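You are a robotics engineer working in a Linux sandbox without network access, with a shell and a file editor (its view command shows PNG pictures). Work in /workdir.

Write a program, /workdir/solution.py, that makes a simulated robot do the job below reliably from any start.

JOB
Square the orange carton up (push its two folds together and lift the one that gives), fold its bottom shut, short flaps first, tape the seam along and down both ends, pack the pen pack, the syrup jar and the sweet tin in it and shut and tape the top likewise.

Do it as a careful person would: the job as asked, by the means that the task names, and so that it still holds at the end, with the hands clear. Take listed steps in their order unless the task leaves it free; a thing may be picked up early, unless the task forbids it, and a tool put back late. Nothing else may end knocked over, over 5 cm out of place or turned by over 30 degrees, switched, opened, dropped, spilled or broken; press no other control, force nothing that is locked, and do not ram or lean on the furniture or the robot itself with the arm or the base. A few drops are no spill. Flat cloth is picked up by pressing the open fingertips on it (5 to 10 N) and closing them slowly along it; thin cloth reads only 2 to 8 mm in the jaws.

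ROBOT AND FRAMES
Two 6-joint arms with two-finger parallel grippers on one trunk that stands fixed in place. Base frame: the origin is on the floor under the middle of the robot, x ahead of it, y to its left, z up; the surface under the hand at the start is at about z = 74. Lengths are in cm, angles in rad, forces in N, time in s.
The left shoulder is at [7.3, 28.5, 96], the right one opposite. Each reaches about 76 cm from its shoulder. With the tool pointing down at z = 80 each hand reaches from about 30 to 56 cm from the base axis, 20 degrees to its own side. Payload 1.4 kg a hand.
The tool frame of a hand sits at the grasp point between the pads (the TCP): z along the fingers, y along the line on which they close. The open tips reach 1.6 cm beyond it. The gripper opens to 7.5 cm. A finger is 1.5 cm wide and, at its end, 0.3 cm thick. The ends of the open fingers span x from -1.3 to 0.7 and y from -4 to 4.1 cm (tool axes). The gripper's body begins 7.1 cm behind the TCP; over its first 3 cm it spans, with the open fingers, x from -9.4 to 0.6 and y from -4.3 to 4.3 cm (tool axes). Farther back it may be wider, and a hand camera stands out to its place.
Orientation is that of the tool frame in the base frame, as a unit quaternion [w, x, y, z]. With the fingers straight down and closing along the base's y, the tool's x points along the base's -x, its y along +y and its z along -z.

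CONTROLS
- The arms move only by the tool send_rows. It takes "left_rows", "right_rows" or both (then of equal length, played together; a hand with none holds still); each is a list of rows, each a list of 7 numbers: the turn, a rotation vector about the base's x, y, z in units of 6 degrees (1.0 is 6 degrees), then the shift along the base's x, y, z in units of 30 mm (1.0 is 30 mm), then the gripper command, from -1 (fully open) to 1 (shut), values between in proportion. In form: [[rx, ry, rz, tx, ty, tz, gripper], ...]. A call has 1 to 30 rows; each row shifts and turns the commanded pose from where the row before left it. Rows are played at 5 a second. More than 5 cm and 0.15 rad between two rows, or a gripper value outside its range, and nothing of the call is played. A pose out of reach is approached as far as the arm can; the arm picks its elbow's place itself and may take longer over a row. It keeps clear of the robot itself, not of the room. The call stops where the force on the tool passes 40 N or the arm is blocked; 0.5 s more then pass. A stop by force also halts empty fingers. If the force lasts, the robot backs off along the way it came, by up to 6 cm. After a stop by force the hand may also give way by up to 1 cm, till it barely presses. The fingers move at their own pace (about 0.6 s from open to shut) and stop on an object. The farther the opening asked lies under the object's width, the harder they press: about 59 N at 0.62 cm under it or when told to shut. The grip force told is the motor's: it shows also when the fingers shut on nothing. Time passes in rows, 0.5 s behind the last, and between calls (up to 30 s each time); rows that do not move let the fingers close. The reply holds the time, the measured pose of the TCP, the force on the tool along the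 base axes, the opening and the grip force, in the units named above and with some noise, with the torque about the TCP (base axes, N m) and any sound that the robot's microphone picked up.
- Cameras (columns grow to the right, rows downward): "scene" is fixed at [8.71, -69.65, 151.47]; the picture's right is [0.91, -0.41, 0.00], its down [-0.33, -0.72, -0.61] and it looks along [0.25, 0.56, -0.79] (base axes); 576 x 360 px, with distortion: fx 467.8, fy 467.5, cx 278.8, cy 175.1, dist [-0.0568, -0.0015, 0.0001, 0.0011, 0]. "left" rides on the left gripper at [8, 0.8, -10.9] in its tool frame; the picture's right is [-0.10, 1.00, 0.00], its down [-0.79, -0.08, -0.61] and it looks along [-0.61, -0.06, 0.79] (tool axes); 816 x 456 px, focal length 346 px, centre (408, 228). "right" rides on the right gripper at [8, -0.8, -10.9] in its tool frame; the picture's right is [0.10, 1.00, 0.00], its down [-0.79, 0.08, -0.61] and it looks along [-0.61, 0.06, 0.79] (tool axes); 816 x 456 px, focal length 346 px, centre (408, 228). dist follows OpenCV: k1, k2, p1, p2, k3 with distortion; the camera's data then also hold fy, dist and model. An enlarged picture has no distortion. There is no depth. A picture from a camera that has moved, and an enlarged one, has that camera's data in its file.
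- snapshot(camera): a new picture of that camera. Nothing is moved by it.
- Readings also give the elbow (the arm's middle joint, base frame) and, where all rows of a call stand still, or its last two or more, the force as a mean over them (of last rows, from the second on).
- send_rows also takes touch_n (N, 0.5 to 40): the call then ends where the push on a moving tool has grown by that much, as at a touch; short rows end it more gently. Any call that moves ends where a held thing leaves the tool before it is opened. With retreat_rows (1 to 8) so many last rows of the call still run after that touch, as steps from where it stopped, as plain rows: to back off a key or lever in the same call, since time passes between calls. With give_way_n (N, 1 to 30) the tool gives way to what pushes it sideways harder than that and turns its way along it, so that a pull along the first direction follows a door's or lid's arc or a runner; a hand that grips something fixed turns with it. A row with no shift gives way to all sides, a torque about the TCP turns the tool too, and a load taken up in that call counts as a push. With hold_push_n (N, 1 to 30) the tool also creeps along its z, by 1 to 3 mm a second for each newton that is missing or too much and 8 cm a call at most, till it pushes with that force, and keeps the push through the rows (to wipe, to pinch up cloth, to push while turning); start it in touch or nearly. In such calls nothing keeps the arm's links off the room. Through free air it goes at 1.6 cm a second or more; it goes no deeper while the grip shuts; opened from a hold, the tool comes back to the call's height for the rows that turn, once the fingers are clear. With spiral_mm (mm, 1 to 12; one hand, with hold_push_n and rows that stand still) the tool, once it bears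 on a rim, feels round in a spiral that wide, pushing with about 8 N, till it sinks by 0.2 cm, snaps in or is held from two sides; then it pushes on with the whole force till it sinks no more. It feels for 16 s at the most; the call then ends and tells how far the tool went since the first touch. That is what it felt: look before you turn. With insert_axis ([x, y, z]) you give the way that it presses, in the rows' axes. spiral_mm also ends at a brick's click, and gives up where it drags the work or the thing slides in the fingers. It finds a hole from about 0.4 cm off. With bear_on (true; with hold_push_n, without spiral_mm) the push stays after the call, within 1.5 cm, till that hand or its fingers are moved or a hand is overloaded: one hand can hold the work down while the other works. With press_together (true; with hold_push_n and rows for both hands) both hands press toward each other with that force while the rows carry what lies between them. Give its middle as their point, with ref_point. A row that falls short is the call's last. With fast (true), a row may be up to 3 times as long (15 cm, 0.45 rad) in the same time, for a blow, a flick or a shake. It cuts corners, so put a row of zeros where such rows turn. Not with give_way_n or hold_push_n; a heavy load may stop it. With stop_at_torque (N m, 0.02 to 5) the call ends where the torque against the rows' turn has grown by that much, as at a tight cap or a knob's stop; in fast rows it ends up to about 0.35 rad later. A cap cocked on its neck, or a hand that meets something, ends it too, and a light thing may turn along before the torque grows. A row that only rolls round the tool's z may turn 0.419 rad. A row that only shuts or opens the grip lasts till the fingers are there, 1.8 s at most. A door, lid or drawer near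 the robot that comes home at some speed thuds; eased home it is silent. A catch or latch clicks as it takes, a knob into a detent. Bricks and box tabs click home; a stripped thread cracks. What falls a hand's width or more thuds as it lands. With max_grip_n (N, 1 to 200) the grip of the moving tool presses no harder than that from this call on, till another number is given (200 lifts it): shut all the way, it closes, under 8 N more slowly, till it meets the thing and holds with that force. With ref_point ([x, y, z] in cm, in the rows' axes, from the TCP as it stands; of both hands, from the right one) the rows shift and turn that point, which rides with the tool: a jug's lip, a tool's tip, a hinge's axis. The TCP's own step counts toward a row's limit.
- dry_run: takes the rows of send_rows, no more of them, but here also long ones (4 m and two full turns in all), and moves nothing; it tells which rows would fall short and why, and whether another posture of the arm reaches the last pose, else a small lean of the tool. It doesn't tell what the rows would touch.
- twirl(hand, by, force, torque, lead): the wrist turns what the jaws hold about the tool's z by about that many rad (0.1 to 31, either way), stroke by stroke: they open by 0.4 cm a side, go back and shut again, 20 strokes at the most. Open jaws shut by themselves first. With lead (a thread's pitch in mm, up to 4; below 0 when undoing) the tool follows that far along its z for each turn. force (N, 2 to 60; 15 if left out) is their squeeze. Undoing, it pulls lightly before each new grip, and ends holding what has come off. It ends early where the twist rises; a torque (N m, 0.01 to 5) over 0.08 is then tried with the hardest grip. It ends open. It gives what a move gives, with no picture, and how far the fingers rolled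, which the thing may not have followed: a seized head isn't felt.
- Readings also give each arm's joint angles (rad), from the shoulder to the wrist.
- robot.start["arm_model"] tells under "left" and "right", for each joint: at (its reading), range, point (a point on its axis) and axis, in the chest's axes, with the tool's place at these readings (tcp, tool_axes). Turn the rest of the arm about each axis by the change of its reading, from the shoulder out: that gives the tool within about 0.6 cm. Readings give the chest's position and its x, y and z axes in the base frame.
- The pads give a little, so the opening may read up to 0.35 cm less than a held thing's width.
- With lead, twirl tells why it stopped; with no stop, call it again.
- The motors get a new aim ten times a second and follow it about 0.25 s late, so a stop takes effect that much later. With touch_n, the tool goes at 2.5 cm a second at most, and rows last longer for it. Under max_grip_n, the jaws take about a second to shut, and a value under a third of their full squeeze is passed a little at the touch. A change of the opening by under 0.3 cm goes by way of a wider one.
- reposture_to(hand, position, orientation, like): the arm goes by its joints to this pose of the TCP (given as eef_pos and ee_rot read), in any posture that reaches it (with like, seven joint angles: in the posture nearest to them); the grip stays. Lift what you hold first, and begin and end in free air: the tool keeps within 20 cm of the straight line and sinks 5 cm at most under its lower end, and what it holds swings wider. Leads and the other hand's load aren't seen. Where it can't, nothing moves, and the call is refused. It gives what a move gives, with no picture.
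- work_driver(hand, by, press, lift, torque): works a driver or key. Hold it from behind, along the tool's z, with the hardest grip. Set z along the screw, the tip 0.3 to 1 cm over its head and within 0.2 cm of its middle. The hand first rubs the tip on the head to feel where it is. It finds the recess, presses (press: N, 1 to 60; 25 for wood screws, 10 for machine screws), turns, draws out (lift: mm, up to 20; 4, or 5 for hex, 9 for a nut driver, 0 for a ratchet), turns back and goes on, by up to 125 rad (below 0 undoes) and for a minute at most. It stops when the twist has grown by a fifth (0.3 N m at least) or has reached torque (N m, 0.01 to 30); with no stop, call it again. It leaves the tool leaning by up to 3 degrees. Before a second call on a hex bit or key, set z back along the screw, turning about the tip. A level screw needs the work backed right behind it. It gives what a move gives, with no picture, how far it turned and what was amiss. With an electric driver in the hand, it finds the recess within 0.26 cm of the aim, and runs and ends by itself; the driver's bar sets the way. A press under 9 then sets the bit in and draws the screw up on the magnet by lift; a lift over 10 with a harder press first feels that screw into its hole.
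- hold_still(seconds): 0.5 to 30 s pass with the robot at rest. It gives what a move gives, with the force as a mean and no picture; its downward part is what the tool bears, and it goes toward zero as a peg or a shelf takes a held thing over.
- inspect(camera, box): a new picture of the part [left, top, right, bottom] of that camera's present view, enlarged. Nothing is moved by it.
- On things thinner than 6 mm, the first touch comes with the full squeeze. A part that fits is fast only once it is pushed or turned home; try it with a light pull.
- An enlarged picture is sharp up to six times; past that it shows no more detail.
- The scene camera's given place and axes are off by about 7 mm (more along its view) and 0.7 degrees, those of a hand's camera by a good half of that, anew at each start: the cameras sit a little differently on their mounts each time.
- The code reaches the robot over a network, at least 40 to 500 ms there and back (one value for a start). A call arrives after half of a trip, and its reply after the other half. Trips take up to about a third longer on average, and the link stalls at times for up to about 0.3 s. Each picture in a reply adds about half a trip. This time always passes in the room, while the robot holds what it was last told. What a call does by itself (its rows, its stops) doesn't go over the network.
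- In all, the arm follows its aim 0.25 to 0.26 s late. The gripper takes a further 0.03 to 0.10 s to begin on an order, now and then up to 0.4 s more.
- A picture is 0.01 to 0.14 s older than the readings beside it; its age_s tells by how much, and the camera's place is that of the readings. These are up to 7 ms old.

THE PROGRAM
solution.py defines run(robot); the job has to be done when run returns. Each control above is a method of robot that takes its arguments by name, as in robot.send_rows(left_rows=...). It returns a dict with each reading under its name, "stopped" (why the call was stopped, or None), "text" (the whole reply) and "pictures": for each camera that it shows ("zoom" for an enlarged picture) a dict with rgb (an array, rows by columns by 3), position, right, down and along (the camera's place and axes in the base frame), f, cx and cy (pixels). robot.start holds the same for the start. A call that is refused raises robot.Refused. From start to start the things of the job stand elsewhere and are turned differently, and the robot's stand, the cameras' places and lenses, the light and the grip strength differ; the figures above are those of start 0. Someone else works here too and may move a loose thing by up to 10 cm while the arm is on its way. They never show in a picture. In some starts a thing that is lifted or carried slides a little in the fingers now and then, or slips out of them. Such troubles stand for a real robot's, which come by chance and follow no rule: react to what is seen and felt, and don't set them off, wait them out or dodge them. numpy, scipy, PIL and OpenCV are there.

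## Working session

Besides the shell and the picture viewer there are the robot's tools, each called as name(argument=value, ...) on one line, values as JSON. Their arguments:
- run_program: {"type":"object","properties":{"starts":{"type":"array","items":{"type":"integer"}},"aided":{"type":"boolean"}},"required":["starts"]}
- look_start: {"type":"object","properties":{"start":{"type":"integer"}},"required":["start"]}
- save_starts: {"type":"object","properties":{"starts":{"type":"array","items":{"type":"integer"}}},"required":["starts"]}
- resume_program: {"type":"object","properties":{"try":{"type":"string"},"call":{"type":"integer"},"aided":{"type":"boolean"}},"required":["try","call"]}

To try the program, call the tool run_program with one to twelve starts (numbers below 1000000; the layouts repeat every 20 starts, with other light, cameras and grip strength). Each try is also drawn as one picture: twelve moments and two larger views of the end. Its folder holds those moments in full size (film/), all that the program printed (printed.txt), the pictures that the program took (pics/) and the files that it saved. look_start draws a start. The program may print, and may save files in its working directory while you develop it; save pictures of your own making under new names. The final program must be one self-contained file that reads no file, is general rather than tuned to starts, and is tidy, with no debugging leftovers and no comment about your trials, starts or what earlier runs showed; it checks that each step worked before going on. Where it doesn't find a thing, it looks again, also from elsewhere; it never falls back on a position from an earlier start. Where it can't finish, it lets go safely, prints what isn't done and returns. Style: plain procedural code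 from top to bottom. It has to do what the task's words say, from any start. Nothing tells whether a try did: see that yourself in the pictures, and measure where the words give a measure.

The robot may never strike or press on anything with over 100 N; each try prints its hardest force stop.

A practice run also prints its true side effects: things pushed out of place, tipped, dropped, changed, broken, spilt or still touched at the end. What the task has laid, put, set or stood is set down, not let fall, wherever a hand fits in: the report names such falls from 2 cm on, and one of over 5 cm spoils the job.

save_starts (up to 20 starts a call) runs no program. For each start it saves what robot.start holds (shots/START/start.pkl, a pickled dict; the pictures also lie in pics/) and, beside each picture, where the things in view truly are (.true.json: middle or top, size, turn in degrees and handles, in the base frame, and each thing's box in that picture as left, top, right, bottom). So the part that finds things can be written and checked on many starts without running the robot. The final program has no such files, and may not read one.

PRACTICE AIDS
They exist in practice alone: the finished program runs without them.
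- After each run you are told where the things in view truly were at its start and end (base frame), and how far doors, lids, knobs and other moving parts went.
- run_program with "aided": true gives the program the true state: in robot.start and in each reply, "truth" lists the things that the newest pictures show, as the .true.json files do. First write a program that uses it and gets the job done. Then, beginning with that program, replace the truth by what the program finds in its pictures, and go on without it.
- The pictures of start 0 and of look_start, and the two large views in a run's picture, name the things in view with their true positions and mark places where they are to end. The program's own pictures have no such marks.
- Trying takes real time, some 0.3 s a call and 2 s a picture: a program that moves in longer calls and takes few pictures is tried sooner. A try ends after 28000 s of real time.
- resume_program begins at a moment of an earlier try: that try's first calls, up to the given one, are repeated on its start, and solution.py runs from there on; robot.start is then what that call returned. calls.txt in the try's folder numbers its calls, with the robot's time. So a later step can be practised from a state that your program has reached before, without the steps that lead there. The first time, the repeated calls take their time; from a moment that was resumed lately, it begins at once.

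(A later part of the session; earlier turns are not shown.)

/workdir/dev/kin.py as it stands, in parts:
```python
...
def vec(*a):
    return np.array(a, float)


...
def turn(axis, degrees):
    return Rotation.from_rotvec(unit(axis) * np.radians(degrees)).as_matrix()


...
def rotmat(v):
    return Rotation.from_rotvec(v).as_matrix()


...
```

run_program(starts=[3], aided=true)

```text
start 3: the program ran to its end; ended at 19 s after 14 calls; force stops 0; side effects: none; picture: runs/016_start3/film.png
truly, at the start (base frame, cm): orange carton middle [36.3, -14.2, 74.2], turned -74.0 degrees; pen pack middle [55.1, 28.9, 75.1], turned -26.0 degrees; orange carton inside top [31.6, -15.6, 81.8], turned -74.0 degrees; syrup jar middle [38.4, 11.5, 75.9], turned 105.0 degrees; sweet tin middle [37.2, 2.0, 75.4], turned 91.0 degrees; orange carton left wall middle [35.5, -11.3, 74.8], turned to 2.0 degrees (shut 90.0, open 0.0); orange carton left bottom flap middle [26.9, -13.9, 74.8], turned to 0.0 degrees (shut 90.0, open 0.0); orange carton front bottom flap middle [27.3, -16.9, 74.2], turned to 0.0 degrees (shut 90.0, open 0.0); orange carton back wall middle [40.6, -28.6, 75.1], turned to 178.0 degrees (shut 90.0, open 0.0); orange carton left top flap middle [44.1, -8.8, 74.8], turned to 0.0 degrees (shut 90.0, open 0.0); orange carton front top flap middle [45.3, -11.6, 74.2], turned to 0.0 degrees (shut 90.0, open 0.0); orange carton back bottom flap middle [31.6, -31.2, 75.1], turned to 0.0 degrees (shut 90.0, open 0.0); orange carton back top flap middle [49.6, -25.9, 75.1], turned to 0.0 degrees (shut 90.0, open 0.0); red tape gun middle [42.0, -46.2, 76.9], turned 2.0 degrees; leaflet middle [67.8, -12.1, 87.3], turned -94.0 degrees
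truly, at the end (base frame, cm): orange carton middle [36.3, -14.2, 74.2], turned -74.0 degrees; pen pack middle [55.1, 28.9, 75.1], turned -26.0 degrees; orange carton inside top [31.6, -15.6, 81.8], turned -74.0 degrees; syrup jar middle [38.4, 11.5, 75.9], turned 105.0 degrees; sweet tin middle [37.2, 2.0, 75.4], turned 91.0 degrees; red tape gun middle [42.0, -46.2, 76.9], turned 2.0 degrees; orange carton right bottom flap middle [32.8, -34.0, 74.4], turned to -0.0 degrees (shut 90.0, open 0.0); orange carton right wall middle [41.4, -31.5, 74.4], turned to 2.0 degrees (shut 90.0, open 0.0); orange carton back bottom flap middle [31.6, -31.2, 75.1], turned to 0.0 degrees (shut 90.0, open 0.0); orange carton back wall middle [40.6, -28.6, 75.1], turned to 178.0 degrees (shut 90.0, open 0.0); orange carton back top flap middle [49.6, -25.9, 75.1], turned to 0.0 degrees (shut 90.0, open 0.0); orange carton left wall middle [35.5, -11.3, 74.8], turned to 2.0 degrees (shut 90.0, open 0.0); orange carton left top flap middle [44.1, -8.8, 74.8], turned to 0.0 degrees (shut 90.0, open 0.0); orange carton left bottom flap middle [26.9, -13.9, 74.8], turned to 0.0 degrees (shut 90.0, open 0.0); orange carton front top flap middle [45.3, -11.6, 74.2], turned to 0.0 degrees (shut 90.0, open 0.0); orange carton front bottom flap middle [27.3, -16.9, 74.2], turned to 0.0 degrees (shut 90.0, open 0.0)
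truly, parts that move: orange carton left wall turns from 90 (shut) to 0 (open) degrees: 2 at the start, 2 to 2 on the way, 2 at the end; orange carton left bottom flap turns from 90 (shut) to 0 (open) degrees: 0 at the start, 0 to 0 on the way, 0 at the end; orange carton front bottom flap turns from 90 (shut) to 0 (open) degrees: 0 at the start, 0 to 0 on the way, 0 at the end; orange carton back wall turns from 90 (shut) to 0 (open) degrees: 178 at the start, 178 to 178 on the way, 178 at the end; orange carton left top flap turns from 90 (shut) to 0 (open) degrees: 0 at the start, 0 to 0 on the way, 0 at the end; orange carton front top flap turns from 90 (shut) to 0 (open) degrees: 0 at the start, 0 to 0 on the way, 0 at the end; orange carton back bottom flap turns from 90 (shut) to 0 (open) degrees: 0 at the start, 0 to 0 on the way, 0 at the end; orange carton back top flap turns from 90 (shut) to 0 (open) degrees: 0 at the start, 0 to 0 on the way, 0 at the end
```

```bash
cd /workdir; ./lg; ./sheet - 2 0 9 1.3
```

```text
3 a L(31.4 11.2 95.2) F(-0.0 -0.0 0.3)  R(43.9 -46.1 91.0) F(-0.3 0.3 -0.1)  rw=2 C(36.3 -14.2 74.2)-74,0
WARN room right -1.5 [-0.3  1.3 -1.1  1.6  1.6 -0.3]
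WARN room right -1.5 [-0.3  1.3 -1.1  1.6  1.6 -0.3]
6 a L(31.4 11.2 95.2) F(-0.0 -0.0 0.3)  R(48.5 -46.6 89.6) F(18.0 4.4 91.8)  rw=2 C(36.3 -14.2 74.2)-74,0
WARN room right -1.42 [-0.2  0.9  1.   1.1  2.   1.5]
9 a L(31.4 11.2 95.2) F(-0.0 -0.0 0.3)  R(42.5 -42.6 85.1) F(-10.3 4.5 7.4)  rw=2 C(36.3 -14.2 74.2)-74,0
WARN room right -1.07 [-0.3  1.3 -0.7  1.6  1.6 -0.4]
WARN room right -1.33 [-0.5  1.4 -0.9  1.9  1.1 -2.1]
WARN room right -1.33 [-0.5  1.4 -0.9  1.9  1.1 -2.1]
13 a L(31.4 11.2 95.2) F(-0.0 -0.0 0.3)  R(42.8 -51.7 86.3) F(0.7 -14.8 88.9)  rw=2 C(36.3 -14.2 74.2)-74,0
14 18.8 s inspect
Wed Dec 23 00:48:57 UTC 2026
/workdir/runs/016_start3 5
```

View /workdir/v/a.png

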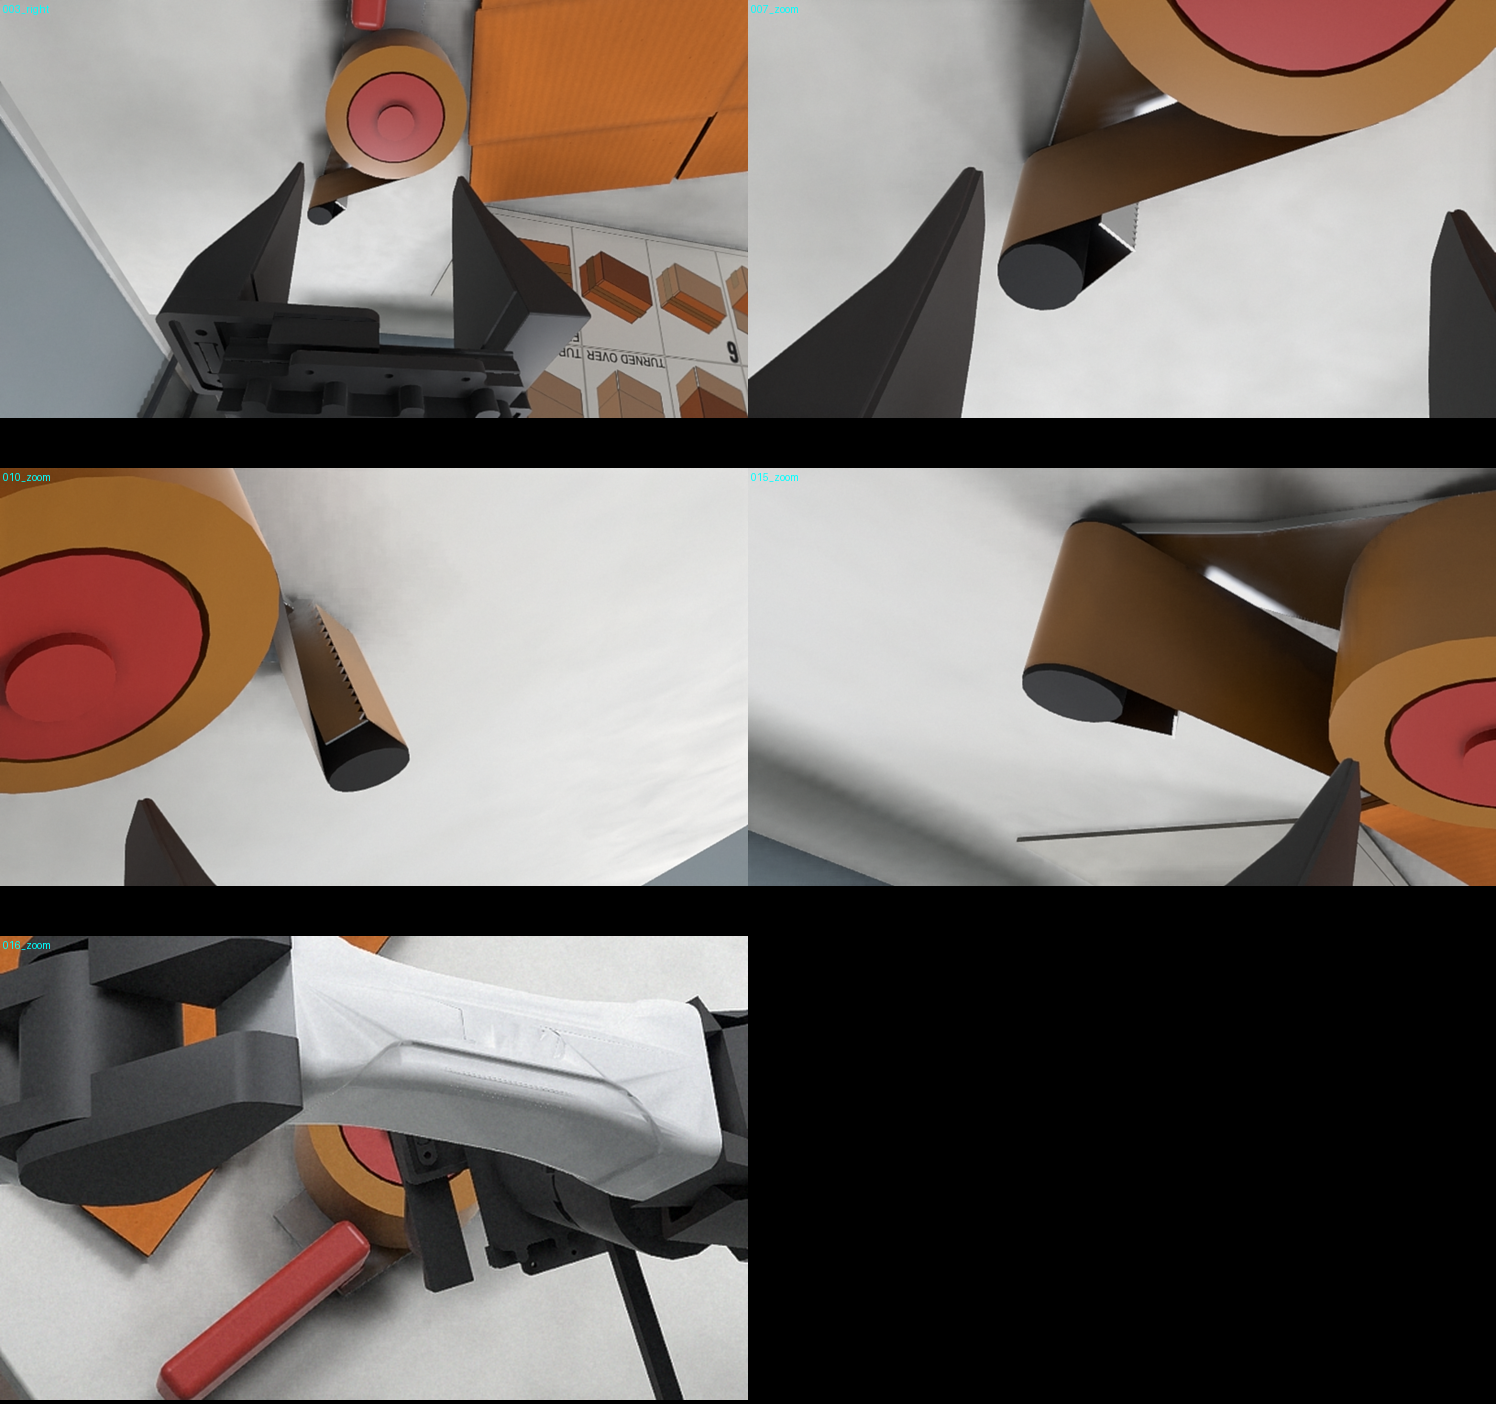

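```bash
cd /workdir; cat > dev/t.py <<'E'
from kin import *
import json,cv2
p=json.load(open('../runs/003_start5/pics/002_zoom.json'));im=cv2.imread('../runs/003_start5/pics/002_zoom.png')
G=vec(47.9,-56.4,74);Rg=turn(Z,-21)
s=json.load(open('../runs/003_start5/pics/000_scene.json'));R0=np.array([s['right'],s['down'],s['along']]);Rw=R0.T@rotmat(np.radians([-0.74,-0.83,0.48]))@R0
R=np.array([p['right'],p['down'],p['along']])@Rw;pos=np.array(p['position'])+[.52,-.22,-.7]
out=[];k=36
for z in(5.5,4.6):
    xs=np.arange(-18,18,1/k);ys=np.arange(8,-8,-1/k);gx,gy=np.meshgrid(xs,ys)
    P=G+np.stack([gx,gy,gx*0+z],-1)@Rg.T
    q=(P-pos)@R.T;q=q[...,:2]/q[...,2:]*p['f']+[p['cx'],p['cy']]
    o=cv2.remap(im,q[...,0].astype('f4'),q[...,1].astype('f4'),cv2.INTER_CUBIC)
    for x in range(-18,18):
        for y in range(-8,9): cv2.circle(o,((x+18)*k,(8-y)*k),3 if x%5==0 and y%5==0 else 1,(255,255,0),-1)
    out.append(o)
cv2.imwrite('../v/a.png',np.vstack(out)[:,:][:1100])
E
cd dev; python3 t.py
```

```text
(no output)
```

View /workdir/v/a.png

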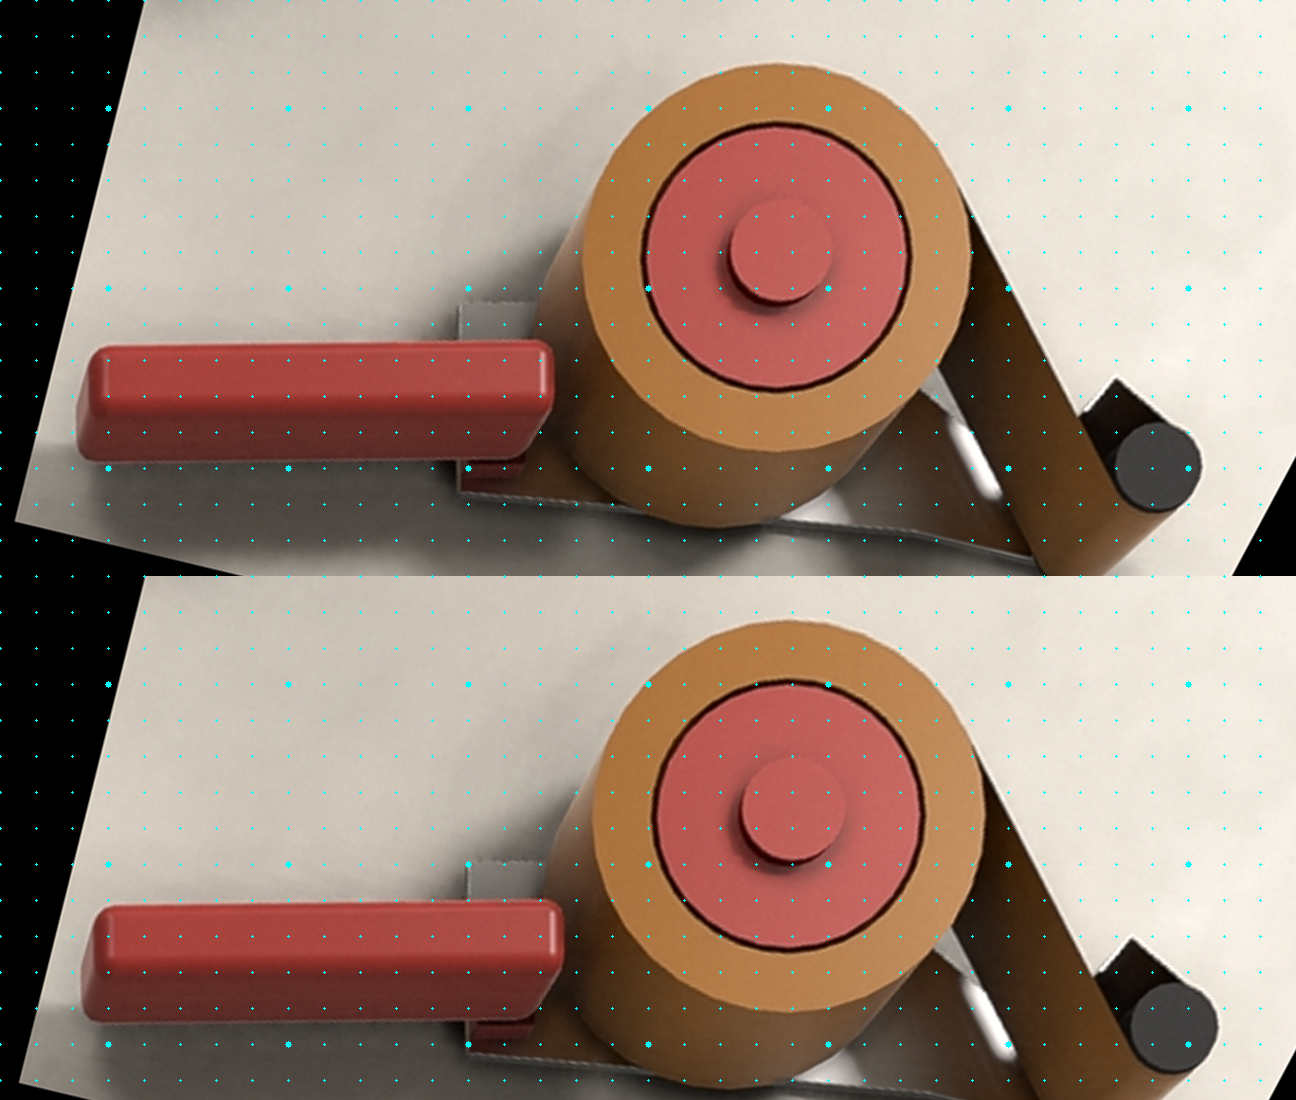

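```bash
cd /workdir && ls && cat dev/kin.py dev/xlib.py && cat mk lg sheet
```

```text
dev
lg
mk
pics
runs
sheet
shots
solution.py
start0
v
import numpy as np
from scipy.spatial.transform import Rotation

TABLE = 74.0
X, Y, Z = np.eye(3)
BASE = {"left": np.array([6.0, 30.0, 96.0]), "right": np.array([6.0, -30.0, 96.0])}
LOW = np.array([-2.58, -1.536, 0.035, -1.536, 0.035, -2.059])
HIGH = np.array([2.58, 2.059, 3.054, 1.536, 3.107, 2.059])
UPPER, FORE, BEND = 26.4, np.hypot(24.5, 6.0), np.arctan2(6.0, 24.5)


def vec(*a):
    return np.array(a, float)


def unit(v):
    return np.asarray(v, float) / np.linalg.norm(v)


def turn(axis, degrees):
    return Rotation.from_rotvec(unit(axis) * np.radians(degrees)).as_matrix()


def rotvec(R):
    return Rotation.from_matrix(R).as_rotvec()


def rotmat(v):
    return Rotation.from_rotvec(v).as_matrix()


def rot_y(a):
    return np.array([[np.cos(a), 0, np.sin(a)], [0, 1, 0], [-np.sin(a), 0, np.cos(a)]])


def rot_z(a):
    return np.array([[np.cos(a), -np.sin(a), 0], [np.sin(a), np.cos(a), 0], [0, 0, 1]])


def rot_x(a):
    return np.array([[1, 0, 0], [0, np.cos(a), -np.sin(a)], [0, np.sin(a), np.cos(a)]])


def aim(z, y):
    """Tool axes with the fingers along z that close along y."""
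    z = unit(z)
    y = unit(y - z * (z @ y))
    return np.column_stack([np.cross(y, z), y, z])


def fk(hand, q):
    R0 = rot_z(q[0])
    R3 = R0 @ rot_y(q[1] + q[2] + q[3])
    p = BASE[hand] + R0 @ (2 * X + rot_y(q[1]) @ Z * UPPER + rot_y(q[1] + q[2] - BEND) @ Z * FORE) + R3 @ Z * 7.4
    R = R3 @ rot_x(q[4] - np.pi / 2) @ rot_z(q[5])
    return p + R @ vec(4.4, 0, 16.63), R


def ik(hand, p, R):
    w = p - R @ vec(4.4, 0, 16.63) - BASE[hand]
    q0 = np.arctan2(w[1], w[0])
    M = rot_z(-q0) @ R
    pitch = np.arctan2(M[0, 2], M[2, 2]) % (2 * np.pi)
    if pitch > 5.2:
        pitch -= 2 * np.pi
    q4 = np.pi / 2 - np.arcsin(np.clip(M[1, 2], -1, 1))
    q5 = np.arctan2(M[1, 0], M[1, 1])
    r, h = np.hypot(w[0], w[1]) - 2 - 7.4 * np.sin(pitch), w[2] - 7.4 * np.cos(pitch)
    c = (r * r + h * h - UPPER ** 2 - FORE ** 2) / (2 * UPPER * FORE)
    knee = np.arccos(np.clip(c, -1, 1)) if c < 1 else -np.sqrt(2 * (c - 1))
    q1 = np.arctan2(r, h) - np.arctan2(FORE * np.sin(max(knee, 0)), UPPER + FORE * np.cos(max(knee, 0)))
    return vec(q0, q1, knee + BEND, pitch - q1 - max(knee, 0) - BEND, q4, q5)


def room(hand, p, R):
    """How far (rad) the arm is from its nearest joint limit or from full stretch."""
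    q = ik(hand, p, R)
    return min((q - LOW).min(), (HIGH - q).min(), q[2] - BEND - 0.15)


def joints(hand, reply):
    q = np.delete(np.array(reply[hand + "_joint angles"], float), 2)
    if hand == "left":
        q = vec(-q[0], q[1], q[2], q[3], np.pi - q[4], -q[5])
    return q


def read_pose(hand, reply):
    w, x, y, z = reply[hand + "_ee_rot"]
    return np.array(reply[hand + "_eef_pos"], float), Rotation.from_quat([x, y, z, w]).as_matrix()


def jacobian(hand, q):
    p, R = fk(hand, q)
    columns = []
    for step in np.eye(6) * 1e-4:
        p1, R1 = fk(hand, q + step)
        columns.append(np.r_[p1 - p, rotvec(R1 @ R.T)] * 1e4)
    return np.column_stack(columns)


STIFF = vec(80, 80, 80, 10, 10, 10) * 100


def bearing(hand, p, R, force, at=None):
    """The pose to command so that the soft arm stands at (p, R) and pushes with that force at that point."""
    q = ik(hand, p, R)
    moment = np.zeros(3) if at is None else np.cross(at - p, force)
    p0, R0 = fk(hand, q)
    p1, R1 = fk(hand, np.clip(q + jacobian(hand, q).T @ np.r_[force, moment] / STIFF, LOW, HIGH))
    return p + p1 - p0, R1 @ R0.T @ R

import time, pickle
np.set_printoptions(precision=1, suppress=True, linewidth=200)
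S = {}
LOG = []
def say(*a):
    open('log.txt','a').write(' '.join(str(x) for x in a)+'\n')
def begin(robot):
    S['robot'] = robot; S['truth'] = {}
    r = robot.start
    if RESUME:
        import base64
        S.update(pickle.loads(base64.b64decode(RESUME)));S['n']-=1;note(r);return
    S['scene']=r['pictures']['scene'];S['n']=-1
    note(r)
    S['cmd'] = {h: read_pose(h, r) for h in BASE}
    S['grip'] = {h: 1.0 if r[h+'_gripper_force']>5 else 1 - r[h + '_finger_gap'] / 3.75 for h in BASE}
def note(r):
    if 'left_eef_pos' in r: S['r'] = r
    S['seen']=set();S['n']+=1
    for t in r.get('truth', []):
        n=t['name'].replace('orange carton ', '');S['truth'][n] = t;S['seen'].add(n)
    LOG.append({k:v for k,v in r.items() if k!='pictures'}|{'S':{k:(dict(v) if isinstance(v,dict) else v) for k,v in S.items() if k not in('robot','r','scene')}|{'r':{k:v for k,v in S['r'].items() if k not in('pictures','truth','text','arm_model')},'scene':{k:v for k,v in S['scene'].items() if k!='rgb'}}})
    pickle.dump(LOG,open('log.pkl','wb'))
    return r
def pose(h): return read_pose(h, S['r'])
def sync(h): S['cmd'][h]=pose(h)
def state(tag='',hands=('left','right')):
    r=S['r'];T=S['truth']
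    s=f"{S['n']} {tag} "
    for h in hands: s+=f"{h[0].upper()}{fmt(r[h+'_eef_pos'])} F{fmt(felt(h))} {'g'+str(r[h+'_finger_gap']) if 0<r[h+'_finger_gap']<7.4 else ''} "
    s+=' '.join(''.join(w[0] for w in n.split()[:2])+f"={T[n]['now']:.0f}" for n in sorted(T) if 'now' in T[n] and n in S['seen'] and abs(T[n]['now'])>.5 and n not in('left wall','back wall'))
    if 'orange carton' in S['seen']: c=T['orange carton'];s+=f" C{fmt(c['centre'])}{c['yaw']:.0f},{c['tilt']}"
    pass
    for k in r:
        if 'sound' in k or 'heard' in k: s+=f' {k}:{r[k]}'
    say(s)
def follow(paths, **kw):
    n = max(len(p) for p in paths.values())
    for i in range(0, n, 30):
        args = {}
        for h, path in paths.items():
            rows = []
            for k in range(i, min(n, i + 30)):
                p, R, g = path[min(k, len(path) - 1)]
                p0, R0 = S['cmd'][h]
                rows.append([*map(float, rotvec(R @ R0.T) / np.radians(6)), *map(float, (p - p0) / 3), float(np.clip(g,-1,1))])
                S['cmd'][h] = (p, R); S['grip'][h] = g
            args[h + '_rows'] = rows
        r = note(S['robot'].send_rows(**args, **kw))
        if r['stopped']:
            for h in paths: sync(h)
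            say('STOP',r['stopped'])
            return r
    return r
def line(a, b, g, step=3, ang=.12, n=None):
    w = rotvec(b[1] @ a[1].T)
    n = n or int(max(1, np.ceil(np.linalg.norm(b[0] - a[0]) / step), np.ceil(np.linalg.norm(w) / ang)))
    return [(a[0] + (b[0] - a[0]) * k / n, rotmat(w * k / n) @ a[1], g) for k in range(1, n + 1)]
def route(h, pts, gap=None, step=3, ang=.12):
    g = S['grip'][h] if gap is None else 1 - gap / 3.75
    a = S['cmd'][h]; out = []
    for p, R in pts:
        b = (a[0] if p is None else np.array(p, float), a[1] if R is None else R)
        out += line(a, b, g, step, ang); a = b
    m=min(room(h,p,R) for p,R,_ in out)
    if m<0: say('WARN room',h,round(m,2),ik(h,*a))
    return out
def go(h, p=None, R=None, gap=None, step=3, ang=.12, **kw):
    return follow({h: route(h, [(p, R)], gap, step, ang)}, **kw)
def by(h, d, **kw): return go(h, S['cmd'][h][0] + np.array(d, float), **kw)
def project(c, P):
    q = (np.atleast_2d(P) - c['position']) @ np.array([c['right'], c['down'], c['along']]).T
    return q[:, :2] / q[:, 2:] * c['f'] + [c['cx'], c['cy']]
def snap(cam='scene'):
    return note(S['robot'].snapshot(camera=cam))['pictures'][cam]
def zoom(p, size):
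    if 'scene' not in S: S['scene'] = S['robot'].start.get('pictures',{}).get('scene') or snap()
    c = S['scene']; u, v = project(c, np.array(p, float))[0]; w = size * c['f'] / np.linalg.norm(p - c['position']) / 2
    u=np.clip(u,w*1.6,576-w*1.6);v=np.clip(v,w,360-w)
    return note(S['robot'].inspect(camera='scene', box=[int(max(0,u - w * 1.6)), int(max(0,v - w)), int(min(576,u + w * 1.6)), int(min(360,v + w))]))['pictures']['zoom']
def down(yaw): return turn(Z, yaw) @ aim(-Z, Y)
def heading(deg): return vec(np.cos(np.radians(deg)), np.sin(np.radians(deg)), 0)
def felt(h, at=None):
    """force of the tool on the world from the give of the joints"""
    p,R=pose(h);q=joints(h,S['r']);J=jacobian(h,q);d=ik(h,*S['cmd'][h])-q
    r=np.zeros(3) if at is None else at-p
    Jp=J[:3]+np.cross(J[3:].T,r).T
    w=1/vec(70,110,110,8,8,8)
    return np.linalg.lstsq(Jp.T*w[:,None],d*STIFF*w,rcond=None)[0]
def tip(h): p,R=pose(h);return p+R[:,2]*1.6
def at(p,R): return (p-R[:,2]*1.6,R)
def fmt(v): return '('+' '.join('%.1f'%x for x in v)+')'
def mount(h):
    s=1 if h=='left' else -1
    r=unit([-.102*s,.995,0]);a=unit([-.609,-.0625*s,.79]);a=unit(a-r*(a@r))
    return vec(8,.8*s,-10.9),np.column_stack([r,np.cross(a,r),a])
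def zoomh(h,p,size):
    P,R=pose(h);t,M=mount(h);q=(p-P-R@t)@(R@M);u,v=q[:2]/q[2]*346.4+[408,228];w=max(38,size*346.4/q[2]/2)
    u=np.clip(u,w*1.79,816-w*1.79);v=np.clip(v,w,456-w)
    return note(S['robot'].inspect(camera=h, box=[int(max(0,u - w * 1.79)), int(max(0,v - w)), int(min(816,u + w * 1.79)), int(min(456,v + w))]))['pictures']['zoom']
#!/usr/bin/env python3
# mk [run call]: experiment from stdin -> solution.py
import sys,glob,pickle,base64,ast
res=''
if len(sys.argv)>2:
    f=glob.glob('/workdir/runs/%03d_*/**/log.pkl'%int(sys.argv[1]),recursive=True)[0]
    e=[x for x in pickle.load(open(f,'rb')) if x['S']['n']==int(sys.argv[2])][-1]
    res=base64.b64encode(pickle.dumps(e['S'])).decode()
s=open('/workdir/dev/kin.py').read()+'\nRESUME=%r\n'%res+open('/workdir/dev/xlib.py').read()+sys.stdin.read()
ast.parse(s);open('/workdir/solution.py','w').write(s)
#!/bin/bash
cd /workdir; d=$(ls -d runs/* | sort -t/ -k2 -n | tail -1); [ -n "$1" ] && d=$(ls -d runs/$1_*); cat $(find $d -name log.txt); tail -n 8 $d/printed.txt; tail -1 $d/calls.txt; date
#!/usr/bin/env python3
import sys,glob,os
from PIL import Image,ImageDraw
# sheet [run-prefix|-] [cols] [from] [to] [scale] [filter]
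a=sys.argv[1:]+[None]*6
d=sorted(glob.glob('/workdir/runs/*'),key=lambda s:int(os.path.basename(s).split('_')[0]))
d=d[-1] if a[0] in(None,'-') else [x for x in d if int(os.path.basename(x).split('_')[0])==int(a[0])][0]
cols=int(a[1] or 3);fs=[f for f in sorted(glob.glob(d+'/pics/*.png')) if not os.path.basename(f).startswith('000') and (a[5] or '') in os.path.basename(f)]
fs=fs[int(a[2] or 0):int(a[3] or 999)];sc=float(a[4] or 1);w,h=int(576*sc),int(360*sc)
W=Image.new('RGB',(w*cols,h*((len(fs)+cols-1)//cols)))
for k,f in enumerate(fs):
    i=Image.open(f).convert('RGB');i=i.resize((w,int(i.height*w/i.width)),Image.LANCZOS);ImageDraw.Draw(i).text((3,3),os.path.basename(f)[:-4],fill=(0,255,255));W.paste(i,(k%cols*w,k//cols*h))
W.save('/workdir/v/a.png');print(d,len(fs))
```

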